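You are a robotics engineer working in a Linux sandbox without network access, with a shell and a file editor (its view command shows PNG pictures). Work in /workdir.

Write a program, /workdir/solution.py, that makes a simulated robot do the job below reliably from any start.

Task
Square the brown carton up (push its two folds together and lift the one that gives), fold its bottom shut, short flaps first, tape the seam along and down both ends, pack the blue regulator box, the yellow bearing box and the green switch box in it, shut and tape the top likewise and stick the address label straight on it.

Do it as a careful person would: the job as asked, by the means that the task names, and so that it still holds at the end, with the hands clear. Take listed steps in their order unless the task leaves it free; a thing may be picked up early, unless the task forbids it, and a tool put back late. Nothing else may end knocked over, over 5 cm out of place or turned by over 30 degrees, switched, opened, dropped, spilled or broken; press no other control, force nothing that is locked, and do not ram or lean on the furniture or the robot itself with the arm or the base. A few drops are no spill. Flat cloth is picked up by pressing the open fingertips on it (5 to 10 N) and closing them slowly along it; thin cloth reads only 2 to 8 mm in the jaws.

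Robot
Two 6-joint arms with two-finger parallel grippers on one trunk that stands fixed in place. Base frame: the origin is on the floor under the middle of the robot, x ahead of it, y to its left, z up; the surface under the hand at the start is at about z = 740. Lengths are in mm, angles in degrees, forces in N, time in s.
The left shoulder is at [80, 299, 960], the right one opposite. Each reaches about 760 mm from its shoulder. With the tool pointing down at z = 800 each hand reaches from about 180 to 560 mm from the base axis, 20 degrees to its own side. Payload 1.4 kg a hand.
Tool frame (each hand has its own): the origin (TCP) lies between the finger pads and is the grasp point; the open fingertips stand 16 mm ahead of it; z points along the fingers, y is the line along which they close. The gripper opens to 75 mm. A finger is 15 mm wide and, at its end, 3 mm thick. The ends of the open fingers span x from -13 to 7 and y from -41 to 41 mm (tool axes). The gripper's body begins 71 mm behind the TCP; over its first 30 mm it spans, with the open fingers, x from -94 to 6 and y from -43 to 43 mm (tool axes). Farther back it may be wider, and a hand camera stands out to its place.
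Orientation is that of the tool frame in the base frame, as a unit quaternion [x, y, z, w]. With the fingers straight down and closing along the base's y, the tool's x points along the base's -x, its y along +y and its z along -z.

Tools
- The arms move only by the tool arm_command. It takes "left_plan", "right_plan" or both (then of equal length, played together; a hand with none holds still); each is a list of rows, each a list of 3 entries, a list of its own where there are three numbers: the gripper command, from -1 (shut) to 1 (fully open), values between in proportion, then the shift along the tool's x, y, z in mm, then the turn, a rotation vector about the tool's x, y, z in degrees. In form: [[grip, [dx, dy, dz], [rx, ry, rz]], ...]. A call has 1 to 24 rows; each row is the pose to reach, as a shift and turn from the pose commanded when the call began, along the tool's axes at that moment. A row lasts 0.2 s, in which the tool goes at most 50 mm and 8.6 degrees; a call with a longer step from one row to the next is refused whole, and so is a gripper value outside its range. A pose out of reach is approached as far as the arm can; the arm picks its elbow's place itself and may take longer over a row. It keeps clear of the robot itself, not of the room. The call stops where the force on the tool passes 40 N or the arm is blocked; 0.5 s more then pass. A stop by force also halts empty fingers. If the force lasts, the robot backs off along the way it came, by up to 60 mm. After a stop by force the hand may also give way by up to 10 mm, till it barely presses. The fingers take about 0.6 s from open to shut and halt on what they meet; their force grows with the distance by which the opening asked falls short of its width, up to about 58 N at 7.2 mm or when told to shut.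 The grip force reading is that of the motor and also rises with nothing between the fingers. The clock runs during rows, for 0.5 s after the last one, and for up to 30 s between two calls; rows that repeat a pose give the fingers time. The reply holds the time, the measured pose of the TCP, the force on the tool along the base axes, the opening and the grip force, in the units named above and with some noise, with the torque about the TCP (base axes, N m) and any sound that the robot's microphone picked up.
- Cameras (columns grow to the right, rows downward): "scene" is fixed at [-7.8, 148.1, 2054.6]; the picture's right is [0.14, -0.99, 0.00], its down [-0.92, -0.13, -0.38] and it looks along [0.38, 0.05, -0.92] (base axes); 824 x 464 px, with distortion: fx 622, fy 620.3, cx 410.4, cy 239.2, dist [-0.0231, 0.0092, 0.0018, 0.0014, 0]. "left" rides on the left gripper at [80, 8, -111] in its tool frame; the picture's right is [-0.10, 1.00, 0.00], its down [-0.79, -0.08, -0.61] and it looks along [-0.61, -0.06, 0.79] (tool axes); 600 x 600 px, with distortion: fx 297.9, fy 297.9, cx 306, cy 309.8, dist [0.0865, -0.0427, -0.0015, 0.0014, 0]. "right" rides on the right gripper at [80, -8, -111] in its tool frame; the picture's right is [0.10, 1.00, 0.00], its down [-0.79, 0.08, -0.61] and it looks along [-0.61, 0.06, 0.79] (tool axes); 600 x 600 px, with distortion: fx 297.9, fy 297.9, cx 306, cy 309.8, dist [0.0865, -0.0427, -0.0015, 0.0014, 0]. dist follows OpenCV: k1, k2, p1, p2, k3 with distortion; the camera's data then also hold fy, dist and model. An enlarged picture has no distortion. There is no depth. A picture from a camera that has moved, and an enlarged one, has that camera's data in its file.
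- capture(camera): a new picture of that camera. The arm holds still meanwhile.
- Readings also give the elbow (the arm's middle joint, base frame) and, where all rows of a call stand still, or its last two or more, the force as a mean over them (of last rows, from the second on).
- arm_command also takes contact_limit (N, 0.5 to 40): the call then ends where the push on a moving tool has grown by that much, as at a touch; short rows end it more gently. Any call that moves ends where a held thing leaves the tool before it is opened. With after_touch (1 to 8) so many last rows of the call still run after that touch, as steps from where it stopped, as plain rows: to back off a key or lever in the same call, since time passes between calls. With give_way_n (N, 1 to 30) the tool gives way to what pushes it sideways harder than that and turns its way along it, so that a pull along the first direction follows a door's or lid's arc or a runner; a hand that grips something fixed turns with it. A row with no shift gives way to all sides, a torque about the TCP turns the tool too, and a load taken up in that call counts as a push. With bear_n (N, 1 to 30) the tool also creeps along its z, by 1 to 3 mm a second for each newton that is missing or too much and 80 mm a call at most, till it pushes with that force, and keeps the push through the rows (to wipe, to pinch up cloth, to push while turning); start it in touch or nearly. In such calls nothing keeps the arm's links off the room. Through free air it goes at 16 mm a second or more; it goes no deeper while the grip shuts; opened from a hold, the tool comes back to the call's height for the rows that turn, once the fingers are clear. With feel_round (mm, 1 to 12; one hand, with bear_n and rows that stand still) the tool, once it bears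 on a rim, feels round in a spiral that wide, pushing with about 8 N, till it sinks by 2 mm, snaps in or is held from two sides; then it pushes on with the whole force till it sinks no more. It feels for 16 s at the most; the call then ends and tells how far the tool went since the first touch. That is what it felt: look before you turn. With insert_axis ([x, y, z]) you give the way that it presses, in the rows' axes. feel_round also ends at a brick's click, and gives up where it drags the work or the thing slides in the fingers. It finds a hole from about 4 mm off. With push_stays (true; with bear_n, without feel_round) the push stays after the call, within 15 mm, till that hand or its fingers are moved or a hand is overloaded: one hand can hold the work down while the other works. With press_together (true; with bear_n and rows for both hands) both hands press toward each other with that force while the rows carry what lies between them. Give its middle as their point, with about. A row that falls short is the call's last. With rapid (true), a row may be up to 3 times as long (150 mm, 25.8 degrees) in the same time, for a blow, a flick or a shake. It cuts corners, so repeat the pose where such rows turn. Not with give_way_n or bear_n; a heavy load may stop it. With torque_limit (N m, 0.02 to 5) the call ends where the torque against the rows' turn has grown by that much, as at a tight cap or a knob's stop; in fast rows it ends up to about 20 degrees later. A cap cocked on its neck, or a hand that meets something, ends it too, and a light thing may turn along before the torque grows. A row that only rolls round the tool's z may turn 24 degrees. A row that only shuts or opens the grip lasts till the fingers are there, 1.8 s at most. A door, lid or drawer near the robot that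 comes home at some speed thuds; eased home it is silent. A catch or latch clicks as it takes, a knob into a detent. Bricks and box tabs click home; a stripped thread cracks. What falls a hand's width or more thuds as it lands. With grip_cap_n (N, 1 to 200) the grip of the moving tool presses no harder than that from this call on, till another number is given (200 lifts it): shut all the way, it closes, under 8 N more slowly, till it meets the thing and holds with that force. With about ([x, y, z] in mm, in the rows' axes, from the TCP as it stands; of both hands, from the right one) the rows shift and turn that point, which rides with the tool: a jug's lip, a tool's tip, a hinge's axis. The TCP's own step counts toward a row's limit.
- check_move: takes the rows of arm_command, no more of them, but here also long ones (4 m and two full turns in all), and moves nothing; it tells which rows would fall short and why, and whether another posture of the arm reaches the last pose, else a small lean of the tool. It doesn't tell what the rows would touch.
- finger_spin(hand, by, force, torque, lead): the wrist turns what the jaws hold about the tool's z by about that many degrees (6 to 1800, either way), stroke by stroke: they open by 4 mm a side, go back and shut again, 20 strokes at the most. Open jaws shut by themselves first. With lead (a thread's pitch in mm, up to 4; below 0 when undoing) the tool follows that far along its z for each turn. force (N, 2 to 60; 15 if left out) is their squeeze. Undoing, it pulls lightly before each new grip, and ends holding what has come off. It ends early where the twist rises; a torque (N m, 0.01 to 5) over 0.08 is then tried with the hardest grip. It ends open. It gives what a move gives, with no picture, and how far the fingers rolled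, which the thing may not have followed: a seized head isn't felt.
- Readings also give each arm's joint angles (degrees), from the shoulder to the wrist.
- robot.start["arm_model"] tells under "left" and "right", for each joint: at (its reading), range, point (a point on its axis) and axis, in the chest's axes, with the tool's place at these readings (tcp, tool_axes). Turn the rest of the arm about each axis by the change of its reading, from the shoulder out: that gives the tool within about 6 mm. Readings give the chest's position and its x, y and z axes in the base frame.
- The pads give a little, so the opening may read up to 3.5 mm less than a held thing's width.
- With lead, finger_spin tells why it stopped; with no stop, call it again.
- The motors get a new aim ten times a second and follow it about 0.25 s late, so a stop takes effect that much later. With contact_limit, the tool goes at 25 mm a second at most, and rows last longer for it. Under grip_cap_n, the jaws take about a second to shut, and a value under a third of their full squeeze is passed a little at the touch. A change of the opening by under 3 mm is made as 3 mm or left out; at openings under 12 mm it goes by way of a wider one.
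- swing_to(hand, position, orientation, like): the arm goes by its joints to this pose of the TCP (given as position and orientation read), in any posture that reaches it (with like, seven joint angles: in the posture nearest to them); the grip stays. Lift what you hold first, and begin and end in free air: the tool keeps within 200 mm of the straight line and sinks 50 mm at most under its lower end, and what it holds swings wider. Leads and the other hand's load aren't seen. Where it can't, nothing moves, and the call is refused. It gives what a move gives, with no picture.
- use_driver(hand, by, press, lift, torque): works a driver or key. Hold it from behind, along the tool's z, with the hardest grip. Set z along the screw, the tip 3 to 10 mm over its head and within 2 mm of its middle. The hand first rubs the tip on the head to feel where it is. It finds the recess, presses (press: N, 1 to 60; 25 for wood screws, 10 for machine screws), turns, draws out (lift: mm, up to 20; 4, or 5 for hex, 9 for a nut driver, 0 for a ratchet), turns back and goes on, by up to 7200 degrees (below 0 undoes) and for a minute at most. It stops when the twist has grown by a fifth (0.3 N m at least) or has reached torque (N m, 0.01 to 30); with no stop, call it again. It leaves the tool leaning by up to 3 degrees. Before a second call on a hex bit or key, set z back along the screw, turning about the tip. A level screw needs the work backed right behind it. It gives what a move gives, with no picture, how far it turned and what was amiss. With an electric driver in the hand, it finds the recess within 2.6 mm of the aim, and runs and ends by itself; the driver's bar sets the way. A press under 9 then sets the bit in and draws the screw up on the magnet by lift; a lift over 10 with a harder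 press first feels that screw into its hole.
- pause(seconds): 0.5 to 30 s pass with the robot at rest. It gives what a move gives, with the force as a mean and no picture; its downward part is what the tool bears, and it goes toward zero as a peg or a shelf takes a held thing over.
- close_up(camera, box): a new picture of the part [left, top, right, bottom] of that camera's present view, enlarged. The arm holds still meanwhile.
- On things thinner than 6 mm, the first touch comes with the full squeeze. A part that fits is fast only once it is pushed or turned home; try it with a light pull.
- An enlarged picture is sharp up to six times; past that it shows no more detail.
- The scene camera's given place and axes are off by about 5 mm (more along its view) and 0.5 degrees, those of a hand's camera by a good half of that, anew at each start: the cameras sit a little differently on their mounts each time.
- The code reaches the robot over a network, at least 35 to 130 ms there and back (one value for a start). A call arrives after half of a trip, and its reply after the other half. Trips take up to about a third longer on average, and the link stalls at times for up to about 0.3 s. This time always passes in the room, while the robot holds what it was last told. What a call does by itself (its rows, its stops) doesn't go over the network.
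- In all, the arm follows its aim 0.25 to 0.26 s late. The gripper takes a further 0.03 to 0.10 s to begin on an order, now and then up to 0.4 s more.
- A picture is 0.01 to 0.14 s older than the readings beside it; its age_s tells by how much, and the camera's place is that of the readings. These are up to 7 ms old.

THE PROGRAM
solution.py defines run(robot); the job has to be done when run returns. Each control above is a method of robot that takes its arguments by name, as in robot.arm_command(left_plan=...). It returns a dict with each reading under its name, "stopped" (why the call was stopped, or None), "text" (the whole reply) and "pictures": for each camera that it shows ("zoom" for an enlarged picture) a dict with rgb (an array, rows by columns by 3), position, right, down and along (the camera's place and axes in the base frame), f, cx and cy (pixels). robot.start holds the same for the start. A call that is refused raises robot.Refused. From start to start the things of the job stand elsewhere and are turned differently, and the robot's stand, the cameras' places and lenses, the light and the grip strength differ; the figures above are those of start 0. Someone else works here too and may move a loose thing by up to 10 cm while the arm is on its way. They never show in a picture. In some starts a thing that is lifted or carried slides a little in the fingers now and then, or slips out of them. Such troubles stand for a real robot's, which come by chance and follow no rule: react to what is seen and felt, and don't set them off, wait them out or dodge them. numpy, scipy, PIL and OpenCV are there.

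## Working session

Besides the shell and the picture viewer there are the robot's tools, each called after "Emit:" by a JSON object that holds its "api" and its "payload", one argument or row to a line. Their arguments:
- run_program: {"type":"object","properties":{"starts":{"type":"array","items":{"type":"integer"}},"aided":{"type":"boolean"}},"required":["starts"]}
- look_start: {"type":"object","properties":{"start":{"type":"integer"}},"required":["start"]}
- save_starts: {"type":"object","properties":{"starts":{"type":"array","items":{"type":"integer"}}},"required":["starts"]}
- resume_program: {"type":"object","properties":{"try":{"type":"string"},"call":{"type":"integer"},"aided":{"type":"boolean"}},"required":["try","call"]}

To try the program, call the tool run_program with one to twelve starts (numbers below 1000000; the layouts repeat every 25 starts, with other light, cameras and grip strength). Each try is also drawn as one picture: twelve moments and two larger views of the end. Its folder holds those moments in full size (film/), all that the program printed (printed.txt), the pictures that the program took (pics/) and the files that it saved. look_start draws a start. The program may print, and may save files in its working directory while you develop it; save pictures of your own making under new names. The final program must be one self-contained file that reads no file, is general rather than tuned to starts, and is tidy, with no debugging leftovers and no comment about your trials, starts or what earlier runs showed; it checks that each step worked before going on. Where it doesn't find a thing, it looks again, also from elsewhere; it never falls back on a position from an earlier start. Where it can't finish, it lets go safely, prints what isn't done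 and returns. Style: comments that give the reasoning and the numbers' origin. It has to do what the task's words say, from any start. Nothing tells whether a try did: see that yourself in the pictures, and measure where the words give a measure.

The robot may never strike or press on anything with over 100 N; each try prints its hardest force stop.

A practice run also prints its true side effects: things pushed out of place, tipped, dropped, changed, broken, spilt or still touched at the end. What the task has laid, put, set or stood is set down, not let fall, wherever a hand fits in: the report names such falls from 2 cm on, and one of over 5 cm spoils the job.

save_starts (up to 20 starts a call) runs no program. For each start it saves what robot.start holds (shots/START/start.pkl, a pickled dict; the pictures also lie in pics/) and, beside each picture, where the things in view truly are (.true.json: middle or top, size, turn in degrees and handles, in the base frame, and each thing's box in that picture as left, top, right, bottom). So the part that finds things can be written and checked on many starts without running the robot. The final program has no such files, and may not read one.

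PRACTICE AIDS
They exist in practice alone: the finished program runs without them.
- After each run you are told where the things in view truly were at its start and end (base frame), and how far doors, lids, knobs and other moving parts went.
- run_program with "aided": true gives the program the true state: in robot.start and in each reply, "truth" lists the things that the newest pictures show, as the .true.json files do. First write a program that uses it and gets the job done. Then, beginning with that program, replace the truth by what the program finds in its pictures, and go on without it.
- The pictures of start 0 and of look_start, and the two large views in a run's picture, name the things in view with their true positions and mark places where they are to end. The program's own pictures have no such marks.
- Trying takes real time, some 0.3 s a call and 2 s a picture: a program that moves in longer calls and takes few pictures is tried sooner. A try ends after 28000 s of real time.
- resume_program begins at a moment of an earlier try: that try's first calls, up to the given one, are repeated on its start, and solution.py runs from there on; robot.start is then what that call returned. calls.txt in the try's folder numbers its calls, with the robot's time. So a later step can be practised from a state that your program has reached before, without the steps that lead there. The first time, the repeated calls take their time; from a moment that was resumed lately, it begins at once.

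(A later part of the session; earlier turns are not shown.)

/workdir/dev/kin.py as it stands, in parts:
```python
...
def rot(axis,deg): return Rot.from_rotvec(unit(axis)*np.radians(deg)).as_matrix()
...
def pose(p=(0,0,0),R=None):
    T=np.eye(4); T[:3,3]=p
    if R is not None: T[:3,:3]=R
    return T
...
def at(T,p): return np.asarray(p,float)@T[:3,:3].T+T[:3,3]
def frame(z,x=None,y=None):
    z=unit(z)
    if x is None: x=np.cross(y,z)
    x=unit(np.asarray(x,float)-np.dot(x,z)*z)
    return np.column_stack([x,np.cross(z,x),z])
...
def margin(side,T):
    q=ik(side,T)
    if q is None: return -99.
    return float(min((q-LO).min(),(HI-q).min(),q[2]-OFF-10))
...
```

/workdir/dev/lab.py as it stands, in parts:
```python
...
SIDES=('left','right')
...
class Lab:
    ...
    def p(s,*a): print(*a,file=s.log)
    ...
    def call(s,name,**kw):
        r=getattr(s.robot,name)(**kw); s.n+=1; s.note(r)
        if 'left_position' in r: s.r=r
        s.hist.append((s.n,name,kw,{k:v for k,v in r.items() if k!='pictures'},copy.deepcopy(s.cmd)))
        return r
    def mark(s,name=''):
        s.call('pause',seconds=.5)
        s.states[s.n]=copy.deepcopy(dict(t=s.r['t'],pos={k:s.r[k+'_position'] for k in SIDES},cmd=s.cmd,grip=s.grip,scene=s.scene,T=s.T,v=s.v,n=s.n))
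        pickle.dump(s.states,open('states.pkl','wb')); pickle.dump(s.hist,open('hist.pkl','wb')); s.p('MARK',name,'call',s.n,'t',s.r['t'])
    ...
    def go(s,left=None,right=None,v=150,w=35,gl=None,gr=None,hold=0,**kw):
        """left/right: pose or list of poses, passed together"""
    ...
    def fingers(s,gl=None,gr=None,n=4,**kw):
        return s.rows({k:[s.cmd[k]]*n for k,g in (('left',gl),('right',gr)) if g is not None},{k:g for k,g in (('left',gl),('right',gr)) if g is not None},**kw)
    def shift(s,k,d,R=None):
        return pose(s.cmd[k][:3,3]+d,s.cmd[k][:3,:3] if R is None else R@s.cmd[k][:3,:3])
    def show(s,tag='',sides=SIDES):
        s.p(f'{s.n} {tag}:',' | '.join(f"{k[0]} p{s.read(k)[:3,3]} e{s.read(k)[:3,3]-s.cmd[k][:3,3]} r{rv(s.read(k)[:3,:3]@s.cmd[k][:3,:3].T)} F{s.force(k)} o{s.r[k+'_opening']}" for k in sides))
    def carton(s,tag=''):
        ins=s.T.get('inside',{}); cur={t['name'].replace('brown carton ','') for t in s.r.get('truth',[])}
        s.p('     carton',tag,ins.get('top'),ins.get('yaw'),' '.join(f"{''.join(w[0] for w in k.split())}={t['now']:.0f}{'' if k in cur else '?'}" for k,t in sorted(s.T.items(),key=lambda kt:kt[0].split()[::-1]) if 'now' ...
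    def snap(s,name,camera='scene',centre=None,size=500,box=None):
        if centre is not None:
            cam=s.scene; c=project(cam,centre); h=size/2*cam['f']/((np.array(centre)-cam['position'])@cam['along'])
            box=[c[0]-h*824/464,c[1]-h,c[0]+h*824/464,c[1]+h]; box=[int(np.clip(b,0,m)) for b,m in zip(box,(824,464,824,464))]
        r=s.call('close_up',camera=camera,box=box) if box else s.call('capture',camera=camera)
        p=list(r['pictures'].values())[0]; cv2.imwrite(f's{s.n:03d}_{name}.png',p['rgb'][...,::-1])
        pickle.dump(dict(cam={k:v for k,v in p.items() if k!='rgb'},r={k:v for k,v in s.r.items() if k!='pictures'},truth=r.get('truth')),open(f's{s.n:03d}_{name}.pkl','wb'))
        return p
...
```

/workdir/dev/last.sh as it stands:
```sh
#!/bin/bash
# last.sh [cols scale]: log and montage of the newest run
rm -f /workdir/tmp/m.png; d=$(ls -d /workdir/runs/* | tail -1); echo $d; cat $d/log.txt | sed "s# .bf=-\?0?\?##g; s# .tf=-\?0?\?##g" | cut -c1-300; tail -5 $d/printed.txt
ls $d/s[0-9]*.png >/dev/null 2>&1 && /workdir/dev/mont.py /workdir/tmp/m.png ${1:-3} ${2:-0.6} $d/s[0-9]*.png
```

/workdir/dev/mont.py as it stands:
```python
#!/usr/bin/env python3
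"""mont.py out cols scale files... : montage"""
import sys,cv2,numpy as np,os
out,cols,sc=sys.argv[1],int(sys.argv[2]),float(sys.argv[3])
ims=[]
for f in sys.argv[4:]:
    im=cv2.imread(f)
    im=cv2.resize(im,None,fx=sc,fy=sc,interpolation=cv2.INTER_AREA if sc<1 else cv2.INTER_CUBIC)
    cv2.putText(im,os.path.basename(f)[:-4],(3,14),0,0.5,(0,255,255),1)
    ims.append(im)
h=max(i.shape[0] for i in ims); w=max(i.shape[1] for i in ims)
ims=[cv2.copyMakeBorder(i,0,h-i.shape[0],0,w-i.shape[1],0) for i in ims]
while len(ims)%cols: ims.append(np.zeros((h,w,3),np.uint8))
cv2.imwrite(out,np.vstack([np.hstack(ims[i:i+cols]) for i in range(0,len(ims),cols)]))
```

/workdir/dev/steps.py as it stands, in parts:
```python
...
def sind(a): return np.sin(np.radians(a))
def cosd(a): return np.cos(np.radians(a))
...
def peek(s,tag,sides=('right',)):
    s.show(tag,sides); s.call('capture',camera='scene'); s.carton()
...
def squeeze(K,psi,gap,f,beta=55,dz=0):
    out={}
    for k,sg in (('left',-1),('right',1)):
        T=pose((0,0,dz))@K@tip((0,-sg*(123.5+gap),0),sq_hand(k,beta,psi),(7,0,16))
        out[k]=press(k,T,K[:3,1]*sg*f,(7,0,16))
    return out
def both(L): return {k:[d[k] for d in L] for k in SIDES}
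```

Emit:
{"api": "resume_program", "payload": {
  "try": "025_start0",
  "call": 60,
  "aided": true
}}

```text
start 0: the program ran to its end; ended at 98 s after 11 calls; force stops 0; side effects: carton back is still touched; carton left is still touched; picture: runs/026_start0/film.png
truly, at the start (base frame, mm): blue regulator box middle [582.0, 418.0, 760.0], turned 102.0 degrees; brown carton inside top [410.0, 175.0, 828.0], turned -90.0 degrees; yellow bearing box middle [358.0, 490.0, 755.0], turned -133.0 degrees; green switch box middle [677.0, 339.0, 757.0], turned 87.0 degrees; address label middle [690.0, -60.0, 815.0], turned -90.0 degrees; brown carton back bottom flap middle [361.0, 5.0, 752.0], turned to 0.0 degrees (shut 90.0, open 0.0); brown carton back wall middle [455.0, 5.0, 752.0], turned to 178.0 degrees (shut 90.0, open 0.0); brown carton left bottom flap middle [365.0, 210.0, 749.0], turned to 0.0 degrees (shut 90.0, open 0.0); brown carton front bottom flap middle [361.0, 175.0, 742.0], turned to 0.0 degrees (shut 90.0, open 0.0); brown carton left wall middle [455.0, 210.0, 749.0], turned to 2.0 degrees (shut 90.0, open 0.0); brown carton back top flap middle [549.0, 5.0, 752.0], turned to 0.0 degrees (shut 90.0, open 0.0); red tape gun middle [499.0, -246.0, 769.0], turned 10.0 degrees; brown carton left top flap middle [545.0, 210.0, 749.0], turned to 0.0 degrees (shut 90.0, open 0.0); brown carton front top flap middle [549.0, 175.0, 742.0], turned to 0.0 degrees (shut 90.0, open 0.0)
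truly, at the end (base frame, mm): brown carton middle [435.0, 194.0, 742.0], turned -84.0 degrees; blue regulator box middle [582.0, 418.0, 760.0], turned 102.0 degrees; brown carton inside top [391.0, 190.0, 828.0], turned -84.0 degrees; yellow bearing box middle [358.0, 490.0, 755.0], turned -133.0 degrees; green switch box middle [677.0, 339.0, 757.0], turned 87.0 degrees; address label middle [690.0, -60.0, 815.0], turned -90.0 degrees; brown carton left wall middle [430.0, 249.0, 799.0], turned to 39.2 degrees (shut 90.0, open 0.0); brown carton left bottom flap middle [340.0, 241.0, 799.0], turned to 0.0 degrees (shut 90.0, open 0.0); brown carton back wall middle [448.0, 63.0, 853.0], turned to 140.8 degrees (shut 90.0, open 0.0); brown carton left top flap middle [519.0, 258.0, 799.0], turned to 0.0 degrees (shut 90.0, open 0.0); brown carton back bottom flap middle [355.0, 54.0, 853.0], turned to 0.0 degrees (shut 90.0, open 0.0); brown carton front bottom flap middle [342.0, 185.0, 742.0], turned to 0.2 degrees (shut 90.0, open 0.0); brown carton back top flap middle [541.0, 72.0, 853.0], turned to 0.0 degrees (shut 90.0, open 0.0); brown carton front top flap middle [529.0, 203.0, 743.0], turned to 1.1 degrees (shut 90.0, open 0.0); brown carton right wall middle [453.0, 8.0, 796.0], turned to 39.2 degrees (shut 90.0, open 0.0); brown carton right bottom flap middle [364.0, 0.0, 796.0], turned to -0.0 degrees (shut 90.0, open 0.0)
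truly, parts that move: brown carton back bottom flap turns from 90 (shut) to 0 (open) degrees: 0 at the start, 0 to 0 on the way, 0 at the end; brown carton back wall turns from 90 (shut) to 0 (open) degrees: 178 at the start, 45 to 178 on the way, 140.8 at the end; brown carton left bottom flap turns from 90 (shut) to 0 (open) degrees: 0 at the start, 0 to 0 on the way, 0 at the end; brown carton front bottom flap turns from 90 (shut) to 0 (open) degrees: 0 at the start, 0 to 0.2 on the way, 0.2 at the end; brown carton left wall turns from 90 (shut) to 0 (open) degrees: 2 at the start, 2 to 135 on the way, 39.2 at the end; brown carton back top flap turns from 90 (shut) to 0 (open) degrees: 0 at the start, 0 to 0 on the way, 0 at the end; brown carton left top flap turns from 90 (shut) to 0 (open) degrees: 0 at the start, 0 to 0 on the way, 0 at the end; brown carton front top flap turns from 90 (shut) to 0 (open) degrees: 0 at the start, 0 to 1.1 on the way, 1.1 at the end
```

```bash
cd /workdir && dev/last.sh 2 0.7
```

```text
/workdir/runs/026_start0
resumed from /workdir/runs/025_start0/states.pkl 60
61 beside: l p[450.2 269.4 834. ] e[1.3 0.8 4.4] r[ 0.  -0.9 -0.1] F[-1.4  0.   3.1] o74.4 | r p[442.1 -63.6 831.6] e[-1.  -1.1  2. ] r[-0.2 -0.3 -0. ] F[-1.6 -1.1  4.8] o74.7
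62 squeezed: l p[445.5 237.4 832.2] e[6.2 7.8 0.9] r[ 1.2 -1.2  1.5] F[0.5 3.7 0.3] o74.4 | r p[438.3 -32.2 834.8] e[ 5.4 -8.5 -1.1] r[-0.5  0.3 -2. ] F[-0.6 -3.5  1.8] o74.7
     carton  [404.0, 100.0, 828.0] -90.0 ftf=1 bw=91 lw=89 rw=89?
64 45: l p[436.3 200.9 921.9] e[2.1 6.9 1.3] r[ 0.2 -1.6  0.6] F[-2.5  2.5  0.4] o74.4 | r p[431.1 -67.5 911.1] e[  1.   -6.4 -12. ] r[-1.7  0.8 -1.3] F[ 3.6 -2.1 -3. ] o74.7
     carton  [401.0, 91.0, 828.0] -88.0 ftf=1? bw=100 lw=80 rw=80
66 90: l p[433.8 157.4 908.2] e[ 3.5 -0.8 10.1] r[-1.7 -1.7  1.1] F[-5.4 -0.4  1.8] o74.4 | r p[429.  -98.9 902.7] e[-0.3 -0.7  3.9] r[ 0.4 -0.5 -0.4] F[-4.2  0.8 -0.7] o74.7
     carton  [392.0, 131.0, 828.0] -87.0 ftf=1? bw=129 lw=51 rw=51
68 down: l p[434.7 156.7 889.3] e[ 4.4 -1.4 11.2] r[-1.5 -1.5  0.8] F[4.4 1.4 1.3] o74.4 | r p[431.  -98.3 885.8] e[ 1.7 -0.1  6.9] r[ 0.3 -0.7 -0.2] F[-1.7  0.6  2.1] o74.7
     carton  [391.0, 190.0, 828.0] -84.0 ftf=1 bw=141 lw=39 rw=39
[{'name': 'brown carton', 'centre': [435.0, 194.0, 742.0], 'size': [240.0, 101.0, 4.0], 'yaw': -84.0, 'tilt': 0, 'foot_top_z': [740.0, 743.0]}, {'name': 'brown carton inside', 'top': [391.0, 190.0, 828.0], 'size': [228.0, 158.0], 'yaw': -84.0}, {'name': 'brown carton left wall', 'centre': [430.0, 24
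MARK standing call 71 t 97.6
```

View /workdir/tmp/m.png

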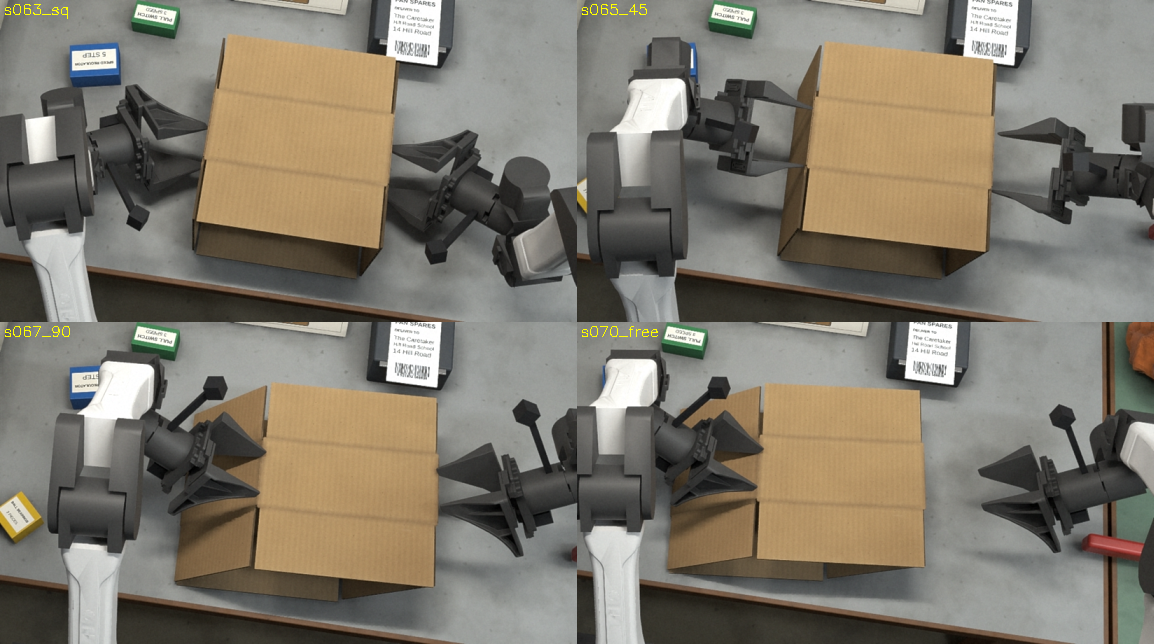

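```bash
cd /workdir && cat > solution.py <<'EOF'
import sys; sys.path.insert(0,'/workdir/dev')
from steps import *
def run(robot):
    s=Lab(robot); K=pose((449,103,828),rot(Z,-1)); p0=-62
    s.go(**both([squeeze(K,p0,40,0,dz=120),squeeze(K,p0,25,0)]),gl=1,gr=1); s.show('beside')
    for f in (9,12,15,18):
        s.go(**both([squeeze(K,p0,0,f)]),v=40); s.show(f'squeezed {f}')
        s.go(**squeeze(K,p0,0,f,dz=25),v=40); peek(s,'lift',SIDES)
        if s.T['inside']['top'][2]>836: break
        s.go(**both([squeeze(K,p0,10,0,dz=25),squeeze(K,p0,10,0)]),v=60)
    def Kt(t):
        h=136*sind(t)+88*cosd(t)+20
        return pose(np.r_[K[:2,3]+(np.array([430,30])-K[:2,3])*t/90,740+h],rot(Z,-1+t/90)@rot(Y,t))
    s.go(**both([squeeze(Kt(t),p0,0,f) for t in (0,15,30,45)]),v=70,w=25); s.show('45'); s.snap('45',centre=K[:3,3],size=450); s.carton()
    s.go(**both([squeeze(Kt(t),p0,0,f) for t in (60,75,90)]),v=70,w=25); s.show('90'); s.snap('90',centre=K[:3,3],size=450); s.carton()
    K=pose((430,30,876),rot(Y,90))
    s.go(**squeeze(K,p0,0,f,dz=-6),v=30); s.show('down')
    s.go(**both([squeeze(K,p0,0,0),squeeze(K,p0,30,0)]),v=40); s.snap('free',centre=K[:3,3],size=450); s.carton()
    s.mark('standing')
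EOF
```

```text
(no output)
```

Emit:
{"api": "resume_program", "payload": {
  "try": "025_start0",
  "call": 60,
  "aided": true
}}

```text
start 0: the program ran to its end; ended at 119 s after 25 calls; force stops 0; side effects: carton back is still touched; picture: runs/027_start0/film.png
truly, at the start (base frame, mm): blue regulator box middle [582.0, 418.0, 760.0], turned 102.0 degrees; brown carton inside top [410.0, 175.0, 828.0], turned -90.0 degrees; yellow bearing box middle [358.0, 490.0, 755.0], turned -133.0 degrees; green switch box middle [677.0, 339.0, 757.0], turned 87.0 degrees; address label middle [690.0, -60.0, 815.0], turned -90.0 degrees; brown carton back bottom flap middle [361.0, 5.0, 752.0], turned to 0.0 degrees (shut 90.0, open 0.0); brown carton back wall middle [455.0, 5.0, 752.0], turned to 178.0 degrees (shut 90.0, open 0.0); brown carton left bottom flap middle [365.0, 210.0, 749.0], turned to 0.0 degrees (shut 90.0, open 0.0); brown carton front bottom flap middle [361.0, 175.0, 742.0], turned to 0.0 degrees (shut 90.0, open 0.0); brown carton left wall middle [455.0, 210.0, 749.0], turned to 2.0 degrees (shut 90.0, open 0.0); brown carton back top flap middle [549.0, 5.0, 752.0], turned to 0.0 degrees (shut 90.0, open 0.0); red tape gun middle [499.0, -246.0, 769.0], turned 10.0 degrees; brown carton left top flap middle [545.0, 210.0, 749.0], turned to 0.0 degrees (shut 90.0, open 0.0); brown carton front top flap middle [549.0, 175.0, 742.0], turned to 0.0 degrees (shut 90.0, open 0.0)
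truly, at the end (base frame, mm): brown carton middle [424.0, 211.0, 742.0], turned -83.0 degrees; blue regulator box middle [582.0, 418.0, 760.0], turned 102.0 degrees; brown carton inside top [380.0, 206.0, 828.0], turned -83.0 degrees; yellow bearing box middle [358.0, 490.0, 755.0], turned -133.0 degrees; green switch box middle [677.0, 339.0, 757.0], turned 87.0 degrees; address label middle [690.0, -60.0, 815.0], turned -90.0 degrees; brown carton left wall middle [418.0, 264.0, 797.0], turned to 37.5 degrees (shut 90.0, open 0.0); brown carton back wall middle [441.0, 77.0, 849.0], turned to 142.5 degrees (shut 90.0, open 0.0); brown carton left top flap middle [507.0, 275.0, 797.0], turned to 0.0 degrees (shut 90.0, open 0.0); brown carton left bottom flap middle [328.0, 253.0, 797.0], turned to 0.0 degrees (shut 90.0, open 0.0); brown carton back top flap middle [534.0, 89.0, 849.0], turned to 0.1 degrees (shut 90.0, open 0.0); brown carton back bottom flap middle [348.0, 66.0, 849.0], turned to 0.1 degrees (shut 90.0, open 0.0); brown carton front top flap middle [517.0, 222.0, 742.0], turned to 0.7 degrees (shut 90.0, open 0.0); brown carton front bottom flap middle [331.0, 200.0, 742.0], turned to 0.9 degrees (shut 90.0, open 0.0); brown carton right wall middle [447.0, 24.0, 794.0], turned to 37.5 degrees (shut 90.0, open 0.0); brown carton right bottom flap middle [358.0, 14.0, 795.0], turned to 1.1 degrees (shut 90.0, open 0.0)
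truly, parts that move: brown carton back bottom flap turns from 90 (shut) to 0 (open) degrees: 0 at the start, 0 to 0.1 on the way, 0.1 at the end; brown carton back wall turns from 90 (shut) to 0 (open) degrees: 178 at the start, 88.8 to 178 on the way, 142.5 at the end; brown carton left bottom flap turns from 90 (shut) to 0 (open) degrees: 0 at the start, 0 to 0 on the way, 0 at the end; brown carton front bottom flap turns from 90 (shut) to 0 (open) degrees: 0 at the start, 0 to 1.2 on the way, 0.9 at the end; brown carton left wall turns from 90 (shut) to 0 (open) degrees: 2 at the start, 2 to 91.2 on the way, 37.5 at the end; brown carton back top flap turns from 90 (shut) to 0 (open) degrees: 0 at the start, 0 to 0.1 on the way, 0.1 at the end; brown carton left top flap turns from 90 (shut) to 0 (open) degrees: 0 at the start, 0 to 0 on the way, 0 at the end; brown carton front top flap turns from 90 (shut) to 0 (open) degrees: 0 at the start, 0 to 0.7 on the way, 0.7 at the end
```

```bash
cd /workdir && dev/last.sh 2 0.7
```

```text
/workdir/runs/027_start0
resumed from /workdir/runs/025_start0/states.pkl 60
61 beside: l p[449.6 269.8 833.8] e[0.7 1.2 4.2] r[ 0.1 -0.6 -0.2] F[-1.4 -1.5  2.7] o74.4 | r p[441.8 -64.1 831.8] e[-1.3 -1.6  2.2] r[-0.1 -0.2 -0.2] F[-2.  -1.8  5.5] o74.7
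62 squeezed 9: l p[441.7 236.6 832.6] e[ 7.1 13.8  0.3] r[ 1.2 -1.1  2.3] F[ 0.7  8.1 -1. ] o74.7 | r p[434.7 -31.6 836.6] e[  7.3 -14.5  -2.4] r[-0.6  0.2 -2.5] F[-2.4 -7.8  4.1] o74.7
63 lift: l p[441.3 236.6 851. ] e[ 6.3 13.7 -6.4] r[ 1.4 -0.5  2.4] F[ 1.7  6.  -3.8] o74.7 | r p[437.5 -31.6 852.5] e[ 10.4 -14.4 -11.3] r[-1.3  0.7 -3.4] F[ 2.8 -4.7 -4.8] o74.7
     carton  [405.0, 103.0, 828.0] -91.0 ftf=1? bw=91 lw=89 rw=89
66 squeezed 12: l p[441.  236.  832.7] e[11.2 19.7 -0.6] r[ 2.3 -1.5  3.8] F[ 0.6 10.3  0.4] o74.4 | r p[433.7 -31.1 835.6] e[ 12.  -20.5  -6.5] r[-1.3  1.2 -4.4] F[-1.4 -9.6  2.5] o74.7
67 lift: l p[442.1 235.2 851.9] e[11.7 18.8 -6.6] r[ 2.5 -1.3  4. ] F[ 1.7  8.6 -3.1] o74.4 | r p[436.7 -31.5 853.7] e[ 15.4 -20.7 -13.1] r[-1.6  1.3 -5.1] F[ 3.1 -7.9 -4.3] o74.7
     carton  [405.0, 103.0, 828.0] -91.0 ftf=1? bw=92 lw=88 rw=88
70 squeezed 15: l p[441.2 235.1 832.2] e[16.2 25.2 -2.2] r[ 3.1 -2.2  5.2] F[-3.5  8.8  2.1] o74.4 | r p[433.4 -30.4 835. ] e[ 17.6 -26.1 -10.1] r[-1.8  1.4 -5.9] F[ -1.9 -12.5   0.8] o74.7
71 lift: l p[440.9 235.1 851.9] e[15.3 25.1 -7.7] r[ 3.3 -1.4  5.1] F[ 1.2 11.3 -3.5] o74.4 | r p[436.3 -30.4 853. ] e[ 20.9 -25.9 -16.8] r[-2.3  1.8 -6.6] F[  2.3 -11.   -4.3] o74.7
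     carton  [405.0, 103.0, 828.0] -91.0 fbf=1 ftf=1? bw=92 lw=88 rw=88
74 squeezed 18: l p[439.7 234.7 833.7] e[19.6 31.1 -1.9] r[ 3.7 -3.1  6.1] F[-3.5 11.9  3.8] o74.4 | r p[433.3 -30.  835.5] e[ 23.5 -31.8 -12.7] r[-2.3  2.  -7.5] F[ -1.6 -16.    1. ] o74.7
75 lift: l p[440.2 234.2 851.2] e[19.3 30.4 -9.6] r[ 4.2 -2.7  6.2] F[-0.8 11.9 -2. ] o74.4 | r p[436.9 -30.  853.3] e[ 27.6 -31.6 -19.4] r[-2.7  2.  -8.4] F[  2.9 -14.1  -3.4] o74.7
     carton  [405.0, 103.0, 828.0] -91.0 fbf=1 ftf=1? bw=93 lw=87 rw=87
78 45: l p[422.2 171.8 937.6] e[-0.3  2.7  0.6] r[ 0.1 -0.3  0.4] F[2.8 1.3 0.3] o74.4 | r p[413.3 -39.5 933.3] e[ -0.6  -2.8 -10.4] r[-1.2  1.1 -0.8] F[-1.2 -0.5 -1.9] o74.7
     carton  [405.0, 103.0, 828.0] -91.0 fbf=1 ftf=1? bw=123 lw=57 rw=57
80 90: l p[428.2 134.5 918.9] e[1.3 0.7 4.6] r[-0.6 -1.3  0.3] F[-7.2 -0.6  1.6] o74.4 | r p[421.6 -73.7 918. ] e[-1.8  0.2  1.4] r[-0.5 -0.7  0.2] F[-4.7  0.   1.3] o74.7
     carton  [405.0, 103.0, 828.0] -91.0 fbf=1 rbf=1 ftf=1? bw=130 lw=50 rw=50
82 down: l p[429.7 133.7 898.3] e[ 3.  -0.1 10.2] r[-0.8 -1.4  0.3] F[ 0.  -1.   2.3] o74.4 | r p[424.1 -74.  895.1] e[ 0.6 -0.1  4.3] r[-0.5 -0.7  0.2] F[0.5 0.  0.8] o74.7
     carton  [380.0, 206.0, 828.0] -83.0 fbf=1 rbf=1 ftf=1? bw=142 lw=38 rw=38
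MARK standing call 85 t 119.4
```

View /workdir/tmp/m.png

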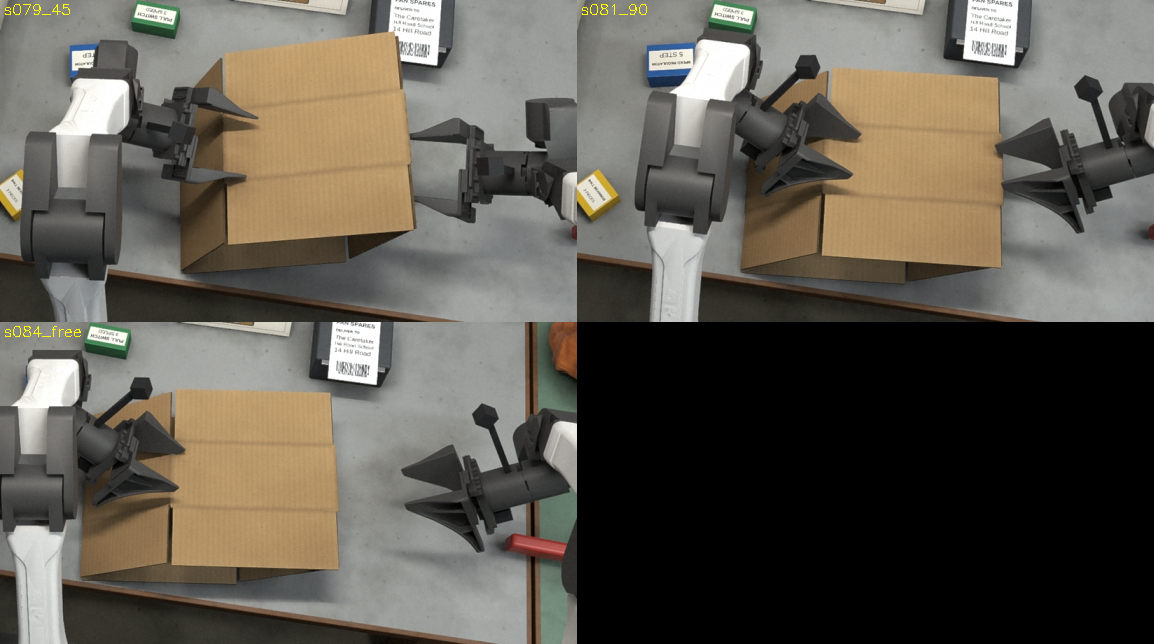

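```bash
cd /workdir && python3 -c "
import pickle
for d in ('026','027'):
  for n,name,kw,r,cmd in pickle.load(open(f'runs/{d}_start0/hist.pkl','rb')):
    if name in('capture','close_up'):
        print(d,n,[(t['name'][12:],t.get('centre'),t.get('tilt'),t.get('now')) for t in r['truth'] if t['name'].endswith(('carton','wall'))])
"
```

```text
026 63 [('', [448.0, 100.0, 742.0], 0, None), (' right wall', [447.0, -24.0, 829.0], None, 89.0), (' left wall', [449.0, 220.0, 829.0], None, 89.0), (' back wall', [448.0, 97.0, 915.0], None, 91.1)]
026 65 [('', [446.0, 93.0, 742.0], 0, None), (' right wall', [449.0, -44.0, 827.0], None, 80.0), (' left wall', [442.0, 200.0, 828.0], None, 80.0), (' back wall', [446.0, 63.0, 913.0], None, 100.0)]
026 67 [('', [437.0, 133.0, 742.0], 0, None), (' left wall', [434.0, 200.0, 811.0], None, 50.6), (' right wall', [445.0, -42.0, 808.0], None, 50.6), (' back wall', [442.0, 25.0, 877.0], None, 129.4)]
026 70 [('', [435.0, 194.0, 742.0], 0, None), (' left wall', [430.0, 249.0, 799.0], None, 39.2), (' back wall', [448.0, 63.0, 853.0], None, 140.8), (' right wall', [453.0, 8.0, 796.0], None, 39.2)]
027 64 [('', [452.0, 100.0, 758.0], 1, None), (' right wall', [455.0, -24.0, 843.0], None, 89.4), (' left wall', [451.0, 220.0, 847.0], None, 89.4), (' back wall', [454.0, 96.0, 932.0], None, 90.6)]
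027 68 [('', [453.0, 100.0, 760.0], 0, None), (' right wall', [457.0, -24.0, 846.0], None, 88.4), (' left wall', [449.0, 219.0, 847.0], None, 88.4), (' back wall', [453.0, 95.0, 933.0], None, 91.6)]
027 72 [('', [455.0, 101.0, 760.0], 1, None), (' left wall', [451.0, 220.0, 848.0], None, 88.2), (' right wall', [462.0, -24.0, 846.0], None, 88.2), (' back wall', [457.0, 95.0, 933.0], None, 91.8)]
027 76 [('', [458.0, 103.0, 759.0], 0, None), (' left wall', [450.0, 220.0, 846.0], None, 87.0), (' right wall', [466.0, -23.0, 846.0], None, 86.9), (' back wall', [458.0, 94.0, 933.0], None, 93.1)]
027 79 [('', [433.0, 148.0, 766.0], 12, None), (' right wall', [457.0, 0.0, 870.0], None, 57.1), (' back wall', [442.0, 88.0, 928.0], None, 122.9), (' left wall', [418.0, 236.0, 823.0], None, 57.1)]
027 81 [('', [424.0, 151.0, 742.0], 0, None), (' back wall', [433.0, 41.0, 875.0], None, 130.3), (' right wall', [438.0, -25.0, 807.0], None, 49.7), (' left wall', [419.0, 217.0, 810.0], None, 49.7)]
027 84 [('', [424.0, 211.0, 742.0], 0, None), (' left wall', [418.0, 264.0, 797.0], None, 37.5), (' back wall', [441.0, 77.0, 849.0], None, 142.5), (' right wall', [447.0, 24.0, 794.0], None, 37.5)]
```

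```bash
cd /workdir
cat > dev/t_pinch.py <<'EOF'
from steps import *
def pinch(K,a,sx,r=62):
    d=K[:3,:3]@rot(Y,a)@-X
    return pose(at(K,(-51,0,86.5))+r*d,frame(-d,sx*K[:3,1]))
for side in SIDES:
  for sx in (1,-1):
    for c,th,yaw in (((450,100,828),0,0),((430,40,828),0,0),((450,70,902),45,0),((430,30,876),90,0),((430,30,876),90,20),((400,0,876),90,20),((430,30,791),90,20)):
        K=pose(c,rot(Z,yaw)@rot(Y,th))
        print(side,sx,c,th,yaw,[int(margin(side,pinch(K,a,sx))) for a in (-40,-30,-20,-10,0,10,20,30,40)])
EOF
cd dev && python3 t_pinch.py; cat t_tape_kin.py
```

```text
left 1 (450, 100, 828) 0 0 [-79, -75, -67, -48, -13, 22, 29, 38, 48]
left 1 (430, 40, 828) 0 0 [-74, -71, -64, -45, -3, 17, 25, 34, 44]
left 1 (450, 70, 902) 45 0 [32, 36, 41, 48, 44, 28, 9, -99, -99]
left 1 (430, 30, 876) 90 0 [47, 28, -99, -99, -99, -99, -99, -99, -99]
left 1 (430, 30, 876) 90 20 [28, 13, -99, -99, -99, -99, -99, -99, -99]
left 1 (400, 0, 876) 90 20 [23, 9, -99, -99, -99, -99, -99, -99, -99]
left 1 (430, 30, 791) 90 20 [46, 33, 19, -99, -99, -99, -99, -99, -99]
left -1 (450, 100, 828) 0 0 [-89, -87, -80, -66, -35, 4, 4, 0, -3]
left -1 (430, 40, 828) 0 0 [-87, -84, -77, -59, -21, 6, -7, -13, -15]
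left -1 (450, 70, 902) 45 0 [22, 14, 7, 2, 0, 0, 0, 0, -99]
left -1 (430, 30, 876) 90 0 [-1, -1, -1, -8, -99, -99, -99, -99, -99]
left -1 (430, 30, 876) 90 20 [-24, -23, -22, -19, -99, -99, -99, -99, -99]
left -1 (400, 0, 876) 90 20 [-31, -30, -27, -24, -99, -99, -99, -99, -99]
left -1 (430, 30, 791) 90 20 [-24, -23, -22, -19, -16, -99, -99, -99, -99]
right 1 (450, 100, 828) 0 0 [-61, -59, -51, -32, 6, 0, -16, -23, -26]
right 1 (430, 40, 828) 0 0 [-75, -73, -65, -46, -5, 0, -15, -22, -24]
right 1 (450, 70, 902) 45 0 [19, 4, -5, -11, -14, -15, -99, -99, -99]
right 1 (430, 30, 876) 90 0 [-7, -7, -7, -99, -99, -99, -99, -99, -99]
right 1 (430, 30, 876) 90 20 [13, 12, 6, -99, -99, -99, -99, -99, -99]
right 1 (400, 0, 876) 90 20 [13, 13, 13, -99, -99, -99, -99, -99, -99]
right 1 (430, 30, 791) 90 20 [13, 12, 12, -99, -99, -99, -99, -99, -99]
right -1 (450, 100, 828) 0 0 [-40, -41, -36, -20, 12, 15, 23, 32, 40]
right -1 (430, 40, 828) 0 0 [-59, -58, -52, -34, 9, 14, 22, 32, 42]
right -1 (450, 70, 902) 45 0 [22, 27, 33, 38, 11, -99, -99, -99, -99]
right -1 (430, 30, 876) 90 0 [34, -99, -99, -99, -99, -99, -99, -99, -99]
right -1 (430, 30, 876) 90 20 [50, 24, -99, -99, -99, -99, -99, -99, -99]
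right -1 (400, 0, 876) 90 20 [51, 37, 12, -99, -99, -99, -99, -99, -99]
right -1 (430, 30, 791) 90 20 [51, 44, 12, -99, -99, -99, -99, -99, -99]
from kin import *
np.set_printoptions(precision=0,suppress=True,linewidth=160)
def gun(p,t,lam):
    l=np.radians(lam); gx=-(np.sin(l)*t+np.cos(l)*Z); R=frame(np.cross(Z,t),gx)
    return pose(p-R@[141.5,-50.5,0],R)
def grasp(al,flip,x=-60): 
    return pose((x,-17,0),rot(Y,-al)@frame(-Z,X if flip else -X))
res=[]
for flip in (0,1):
  for al in (-15,0,15,30,45,55):
    for c in ((400,0),(400,80),(450,0),(450,80),(350,40),(500,40)):
      for psi in range(0,360,15):
        t=rot(Z,psi)@X; m=[]
        for h in (840,928):
            for u,dz,lam in ((-132,-55,-25),(-132,0,-15),(-60,12,5),(0,12,25),(100,12,50),(132,0,65),(132,-60,70),(135,-60,30)):
                T=gun(np.array([*c,h+dz])+u*t,t,lam)@grasp(al,flip); m.append(margin('right',T))
        res.append((min(m),flip,al,c,psi,np.array(m)))
for flip in (0,1):
  for al in (-15,0,15,30,45,55):
    for r in sorted([r for r in res if r[1]==flip and r[2]==al],key=lambda r:-r[0])[:3]: print(round(r[0]),*r[1:])
```

```bash
cd /workdir && cat >> dev/steps.py <<'EOF'
def pinch(K,a,r=60,side='left'):
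    d=K[:3,:3]@rot(Y,a)@-X
    return pose(at(K,(-51,0,86.5))+r*d,frame(-d,(1 if side=='left' else -1)*K[:3,1]))
def body(s,tag=''):
    c={t['name'].replace('brown carton ',''):t for t in s.r.get('truth',[])}
    s.p('     body',tag,*[f"{k[:7]}{c[k]['centre']}{c[k].get('tilt','')}/{c[k].get('yaw','')}" for k in ('brown carton','back wall','left wall','right wall') if k in c],' '.join(f"{''.join(w[0] for w in k.split())}={t['now']:.0f}" for k,t in sorted(c.items(),key=lambda kt:kt[0].split()[::-1]) if 'now' in t))
EOF
cat > solution.py <<'EOF'
import sys; sys.path.insert(0,'/workdir/dev')
from steps import *
def run(robot):
    s=Lab(robot); K=pose((449,103,828),rot(Z,-1))
    def Kt(t):
        h=136*sind(t)+88*cosd(t)
        return pose(np.r_[K[:2,3]+(np.array([430,30])-K[:2,3])*t/90,740+h],rot(Z,-1+21*t/90)@rot(Y,t))
    R=pinch(K,25)[:3,:3]; E=at(K,(-136,0,86.5))
    T0=pose(E+R@[0,0,15]+[0,0,8],R)
    s.go(right=pose((350,-260,980),DOWN))
    s.go(left=[pose((330,200,1030),DOWN),pose((-35,0,15))@T0],gl=1); s.go(left=T0,v=60); s.show('at',('left',)); s.snap('at',centre=K[:3,3],size=450); body(s)
    s.go(left=pinch(Kt(5),20),gl=-1,v=50,hold=3); s.show('shut',('left',)); s.snap('shut',centre=K[:3,3],size=450); body(s)
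    for ts in ((15,30),(45,60),(75,90)):
        s.go(left=[pinch(Kt(t),np.interp(t,[5,45,90],[20,5,-30])) for t in ts],v=70); s.show(f'{ts}',('left',)); s.snap('t',centre=K[:3,3],size=450); body(s)
    s.mark('up')
    s.go(left=s.shift('left',(8,3,-10)),v=30); s.call('capture',camera='scene'); body(s)
    s.go(left=pinch(Kt(90),-25),gl=1,v=30,hold=3); s.go(left=s.cmd['left']@pose((0,0,-60)));  s.snap('free',centre=K[:3,3],size=450); body(s)
    s.mark('standing')
EOF
```

```text
(no output)
```

Emit:
{"api": "resume_program", "payload": {
  "try": "025_start0",
  "call": 60,
  "aided": true
}}

```text
start 0: the program ran to its end; ended at 104 s after 19 calls; force stops 0; side effects: carton back bottom is still touched; picture: runs/028_start0/film.png
truly, at the start (base frame, mm): blue regulator box middle [582.0, 418.0, 760.0], turned 102.0 degrees; brown carton inside top [410.0, 175.0, 828.0], turned -90.0 degrees; yellow bearing box middle [358.0, 490.0, 755.0], turned -133.0 degrees; green switch box middle [677.0, 339.0, 757.0], turned 87.0 degrees; address label middle [690.0, -60.0, 815.0], turned -90.0 degrees; brown carton back bottom flap middle [361.0, 5.0, 752.0], turned to 0.0 degrees (shut 90.0, open 0.0); brown carton back wall middle [455.0, 5.0, 752.0], turned to 178.0 degrees (shut 90.0, open 0.0); brown carton left bottom flap middle [365.0, 210.0, 749.0], turned to 0.0 degrees (shut 90.0, open 0.0); brown carton front bottom flap middle [361.0, 175.0, 742.0], turned to 0.0 degrees (shut 90.0, open 0.0); brown carton left wall middle [455.0, 210.0, 749.0], turned to 2.0 degrees (shut 90.0, open 0.0); brown carton back top flap middle [549.0, 5.0, 752.0], turned to 0.0 degrees (shut 90.0, open 0.0); red tape gun middle [499.0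, -246.0, 769.0], turned 10.0 degrees; brown carton left top flap middle [545.0, 210.0, 749.0], turned to 0.0 degrees (shut 90.0, open 0.0); brown carton front top flap middle [549.0, 175.0, 742.0], turned to 0.0 degrees (shut 90.0, open 0.0)
truly, at the end (base frame, mm): brown carton middle [481.0, 98.0, 783.0], turned -58.0 degrees; blue regulator box middle [582.0, 418.0, 760.0], turned 102.0 degrees; yellow bearing box middle [358.0, 490.0, 755.0], turned -133.0 degrees; green switch box middle [677.0, 339.0, 757.0], turned 87.0 degrees; address label middle [690.0, -60.0, 815.0], turned -90.0 degrees; brown carton back bottom flap middle [475.0, 46.0, 975.0], turned to -1.6 degrees (shut 90.0, open 0.0); brown carton back wall middle [550.0, 93.0, 942.0], turned to 103.8 degrees (shut 90.0, open 0.0); brown carton right bottom flap middle [509.0, -54.0, 892.0], turned to -1.4 degrees (shut 90.0, open 0.0); brown carton right wall middle [580.0, -8.0, 862.0], turned to 76.2 degrees (shut 90.0, open 0.0); brown carton left bottom flap middle [379.0, 153.0, 893.0], turned to 0.0 degrees (shut 90.0, open 0.0); brown carton front bottom flap middle [406.0, 50.0, 814.0], turned to 0.1 degrees (shut 90.0, open 0.0); brown carton back top flap middle [625.0, 140.0, 911.0], turned to -0.1 degrees (shut 90.0, open 0.0); brown carton left wall middle [451.0, 198.0, 863.0], turned to 76.2 degrees (shut 90.0, open 0.0); brown carton right top flap middle [652.0, 38.0, 833.0], turned to 1.1 degrees (shut 90.0, open 0.0); brown carton left top flap middle [522.0, 244.0, 834.0], turned to -1.2 degrees (shut 90.0, open 0.0); brown carton front top flap middle [556.0, 145.0, 754.0], turned to 2.7 degrees (shut 90.0, open 0.0)
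truly, parts that move: brown carton back bottom flap turns from 90 (shut) to 0 (open) degrees: 0 at the start, -15 to 9 on the way, -1.6 at the end; brown carton back wall turns from 90 (shut) to 0 (open) degrees: 178 at the start, 87.7 to 178 on the way, 103.8 at the end; brown carton left bottom flap turns from 90 (shut) to 0 (open) degrees: 0 at the start, 0 to 0 on the way, 0 at the end; brown carton front bottom flap turns from 90 (shut) to 0 (open) degrees: 0 at the start, 0 to 0.2 on the way, 0.1 at the end; brown carton left wall turns from 90 (shut) to 0 (open) degrees: 2 at the start, 2 to 92.3 on the way, 76.2 at the end; brown carton back top flap turns from 90 (shut) to 0 (open) degrees: 0 at the start, -0.1 to 0 on the way, -0.1 at the end; brown carton left top flap turns from 90 (shut) to 0 (open) degrees: 0 at the start, -1.2 to 0 on the way, -1.2 at the end; brown carton front top flap turns from 90 (shut) to 0 (open) degrees: 0 at the start, 0 to 8.1 on the way, 2.7 at the end
```

```bash
cd /workdir && dev/last.sh 3 0.55
```

```text
/workdir/runs/028_start0
resumed from /workdir/runs/025_start0/states.pkl 60
   margin left -1 [ 330.  200. 1030.] [17.6 13.9 77.6 88.5 90.  17.6]
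63 at: l p[326.6 103.8 918.4] e[-0.  -1.3  2.2] r[-0.4 -0.4  0.2] F[-1.1 -1.8  1.8] o74.4
     body  brown c[449.0, 103.0, 742.0]0/-91.0 back wa[449.0, 107.0, 915.0]/ left wa[450.0, 227.0, 829.0]/ right w[448.0, -17.0, 829.0]/ bw=89 lw=91 rw=91
65 shut: l p[349.6 100.6 956.4] e[-0.7  1.9  0.9] r[ 1.  -1.1  0.6] F[-0.1  0.2 -2. ] o2.8
     body  brown c[449.0, 100.0, 752.0]7/-88.0 back wa[469.0, 108.0, 925.0]/ left wa[454.0, 225.0, 838.0]/ right w[463.0, -18.0, 839.0]/ bbf=-15 bw=88 lw=92 rw=92
67 (15, 30): l p[ 395.5   75.4 1025.9] e[-1.   1.6  2.2] r[ 0.7 -0.7 -0. ] F[-2.6  3.8 -2.6] o2.8
     body  brown c[414.0, 83.0, 802.0]28/-83.0 back wa[497.0, 89.0, 955.0]/ left wa[441.0, 207.0, 878.0]/ right w[471.0, -35.0, 878.0]/ bbf=-9 bw=92 lw=88 rw=88
69 (45, 60): l p[ 449.8   58.7 1048.3] e[ 0.2  1.3 11. ] r[ 0.8 -2.1 -0.4] F[-3.1  3.1  0. ] o2.8
     body  brown c[419.0, 70.0, 825.0]41/-77.0 back wa[533.0, 78.0, 956.0]/ left wa[448.0, 193.0, 891.0]/ right w[504.0, -44.0, 890.0]/ bbf=-8 bw=96 lw=84 rw=84
71 (75, 90): l p[ 483.6   47.  1044.7] e[ 0.5 -2.3 65.7] r[ 1.5 -8.5 -4.6] F[-8.9  2.3 12.3] o2.8
     body  brown c[429.0, 76.0, 838.0]49/-75.0 back wa[562.0, 67.0, 950.0]/ left wa[463.0, 189.0, 892.0]/ right w[527.0, -46.0, 896.0]/ rtf=3 bw=106 lw=74 rw=74
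MARK up call 73 t 99.1
     body  brown c[430.0, 96.0, 856.0]57/-73.0 back wa[574.0, 63.0, 946.0]/ left wa[467.0, 196.0, 893.0]/ right w[538.0, -37.0, 910.0]/ bbf=9 rbf=-2 ftf=8 rtf=4 bw=118 lw=62 rw=62
   margin left -3 [487.5  50.9 981.4] [ 39.9  58.5  20.4  87.9 111.4 -32.6]
   margin left -99 [ 475.5   46.6 1008.6] None
   !! 77 left hand out of reach, approached as far as the arm can: row 1 (row 1: joint 4 at its end (1 is at the shoulder); short by 21.0 mm and 0.0 degrees)
     body  brown c[481.0, 98.0, 783.0]19/-58.0 back wa[550.0, 93.0, 942.0]/ left wa[451.0, 198.0, 863.0]/ right w[580.0, -8.0, 862.0]/ bbf=-2 rbf=-1 ltf=-1 rtf=1 bw=104 lw=76 rw=76
MARK standing call 79 t 104.1
```

View /workdir/tmp/m.png

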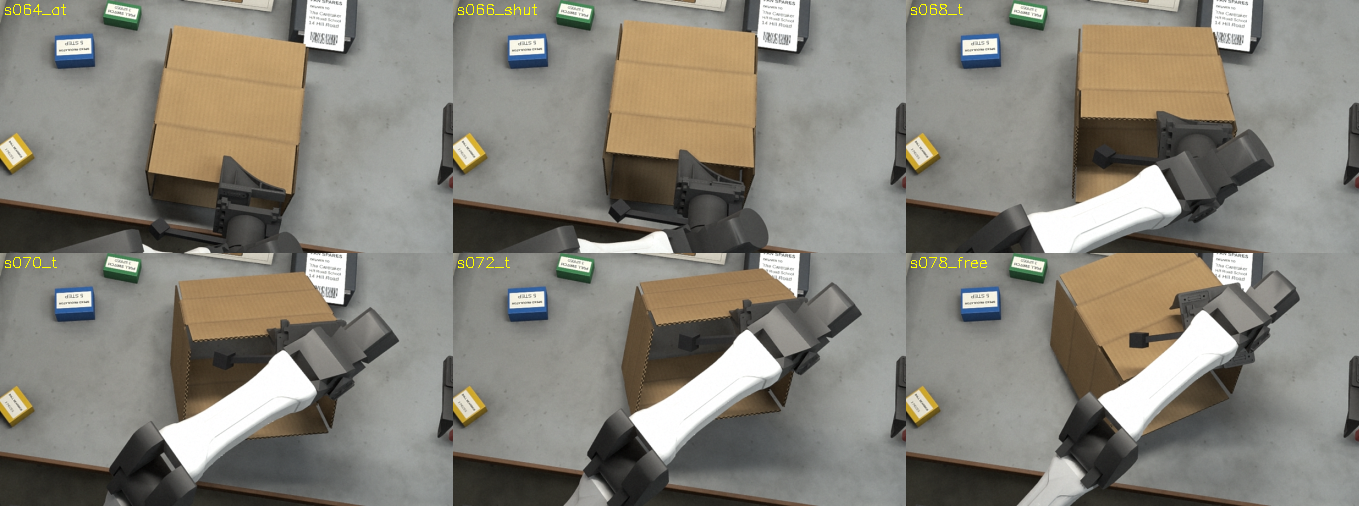

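```bash
cd /workdir && cat >> dev/steps.py <<'EOF'
def rolled(E,yaw,t,h=136):
    R=rot(Z,yaw)@rot(Y,t); return pose(np.asarray(E,float)-R@[h,0,-88],R)
EOF
cat > solution.py <<'EOF'
import sys; sys.path.insert(0,'/workdir/dev')
from steps import *
def run(robot):
    s=Lab(robot); K=pose((449,103,828),rot(Z,-1)); E0=at(K,(136,0,-88)); yaw=20; E1=np.array([430,30,740])-88*rot(Z,yaw)@X
    R=pinch(K,25)[:3,:3]; E=at(K,(-136,0,86.5))
    T0=pose(E+R@[0,0,15]+[0,0,8],R)
    s.go(right=pose((350,-260,980),DOWN))
    s.go(left=[pose((330,200,1030),rot(Y,-30)@DOWN),pose((-35,0,15))@T0],gl=1); s.go(left=T0,v=60)
    s.go(left=pinch(rolled(E0,-1,5),20),gl=-1,v=50,hold=3); s.show('shut',('left',))
    s.go(left=[pinch(rolled(E0+(-20,0,0),-1,20),18),pinch(rolled(E0+(-80,0,5),-1,35),15),pinch(rolled(E0+(-140,0,15),5,45),12),pinch(rolled(E1+(0,0,20),yaw,50),12)],v=80); s.show('hang',('left',)); s.snap('hang',centre=K[:3,3],size=450); body(s)
    s.go(left=pinch(rolled(E1-5*Z,yaw,50),12),v=30); s.show('down',('left',)); s.snap('down',centre=K[:3,3],size=450); body(s)
    for ts in ((60,70),(80,90)):
        s.go(left=[pinch(rolled(E1-5*Z,yaw,t),60-t) for t in ts],v=60); s.show(f'{ts}',('left',)); s.snap('t',centre=K[:3,3],size=450); body(s)
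    s.mark('up')
    s.fingers(gl=1); s.go(left=s.cmd['left']@pose((0,0,-70)));  s.snap('free',centre=K[:3,3],size=450); body(s)
    s.mark('standing')
EOF
```

```text
(no output)
```

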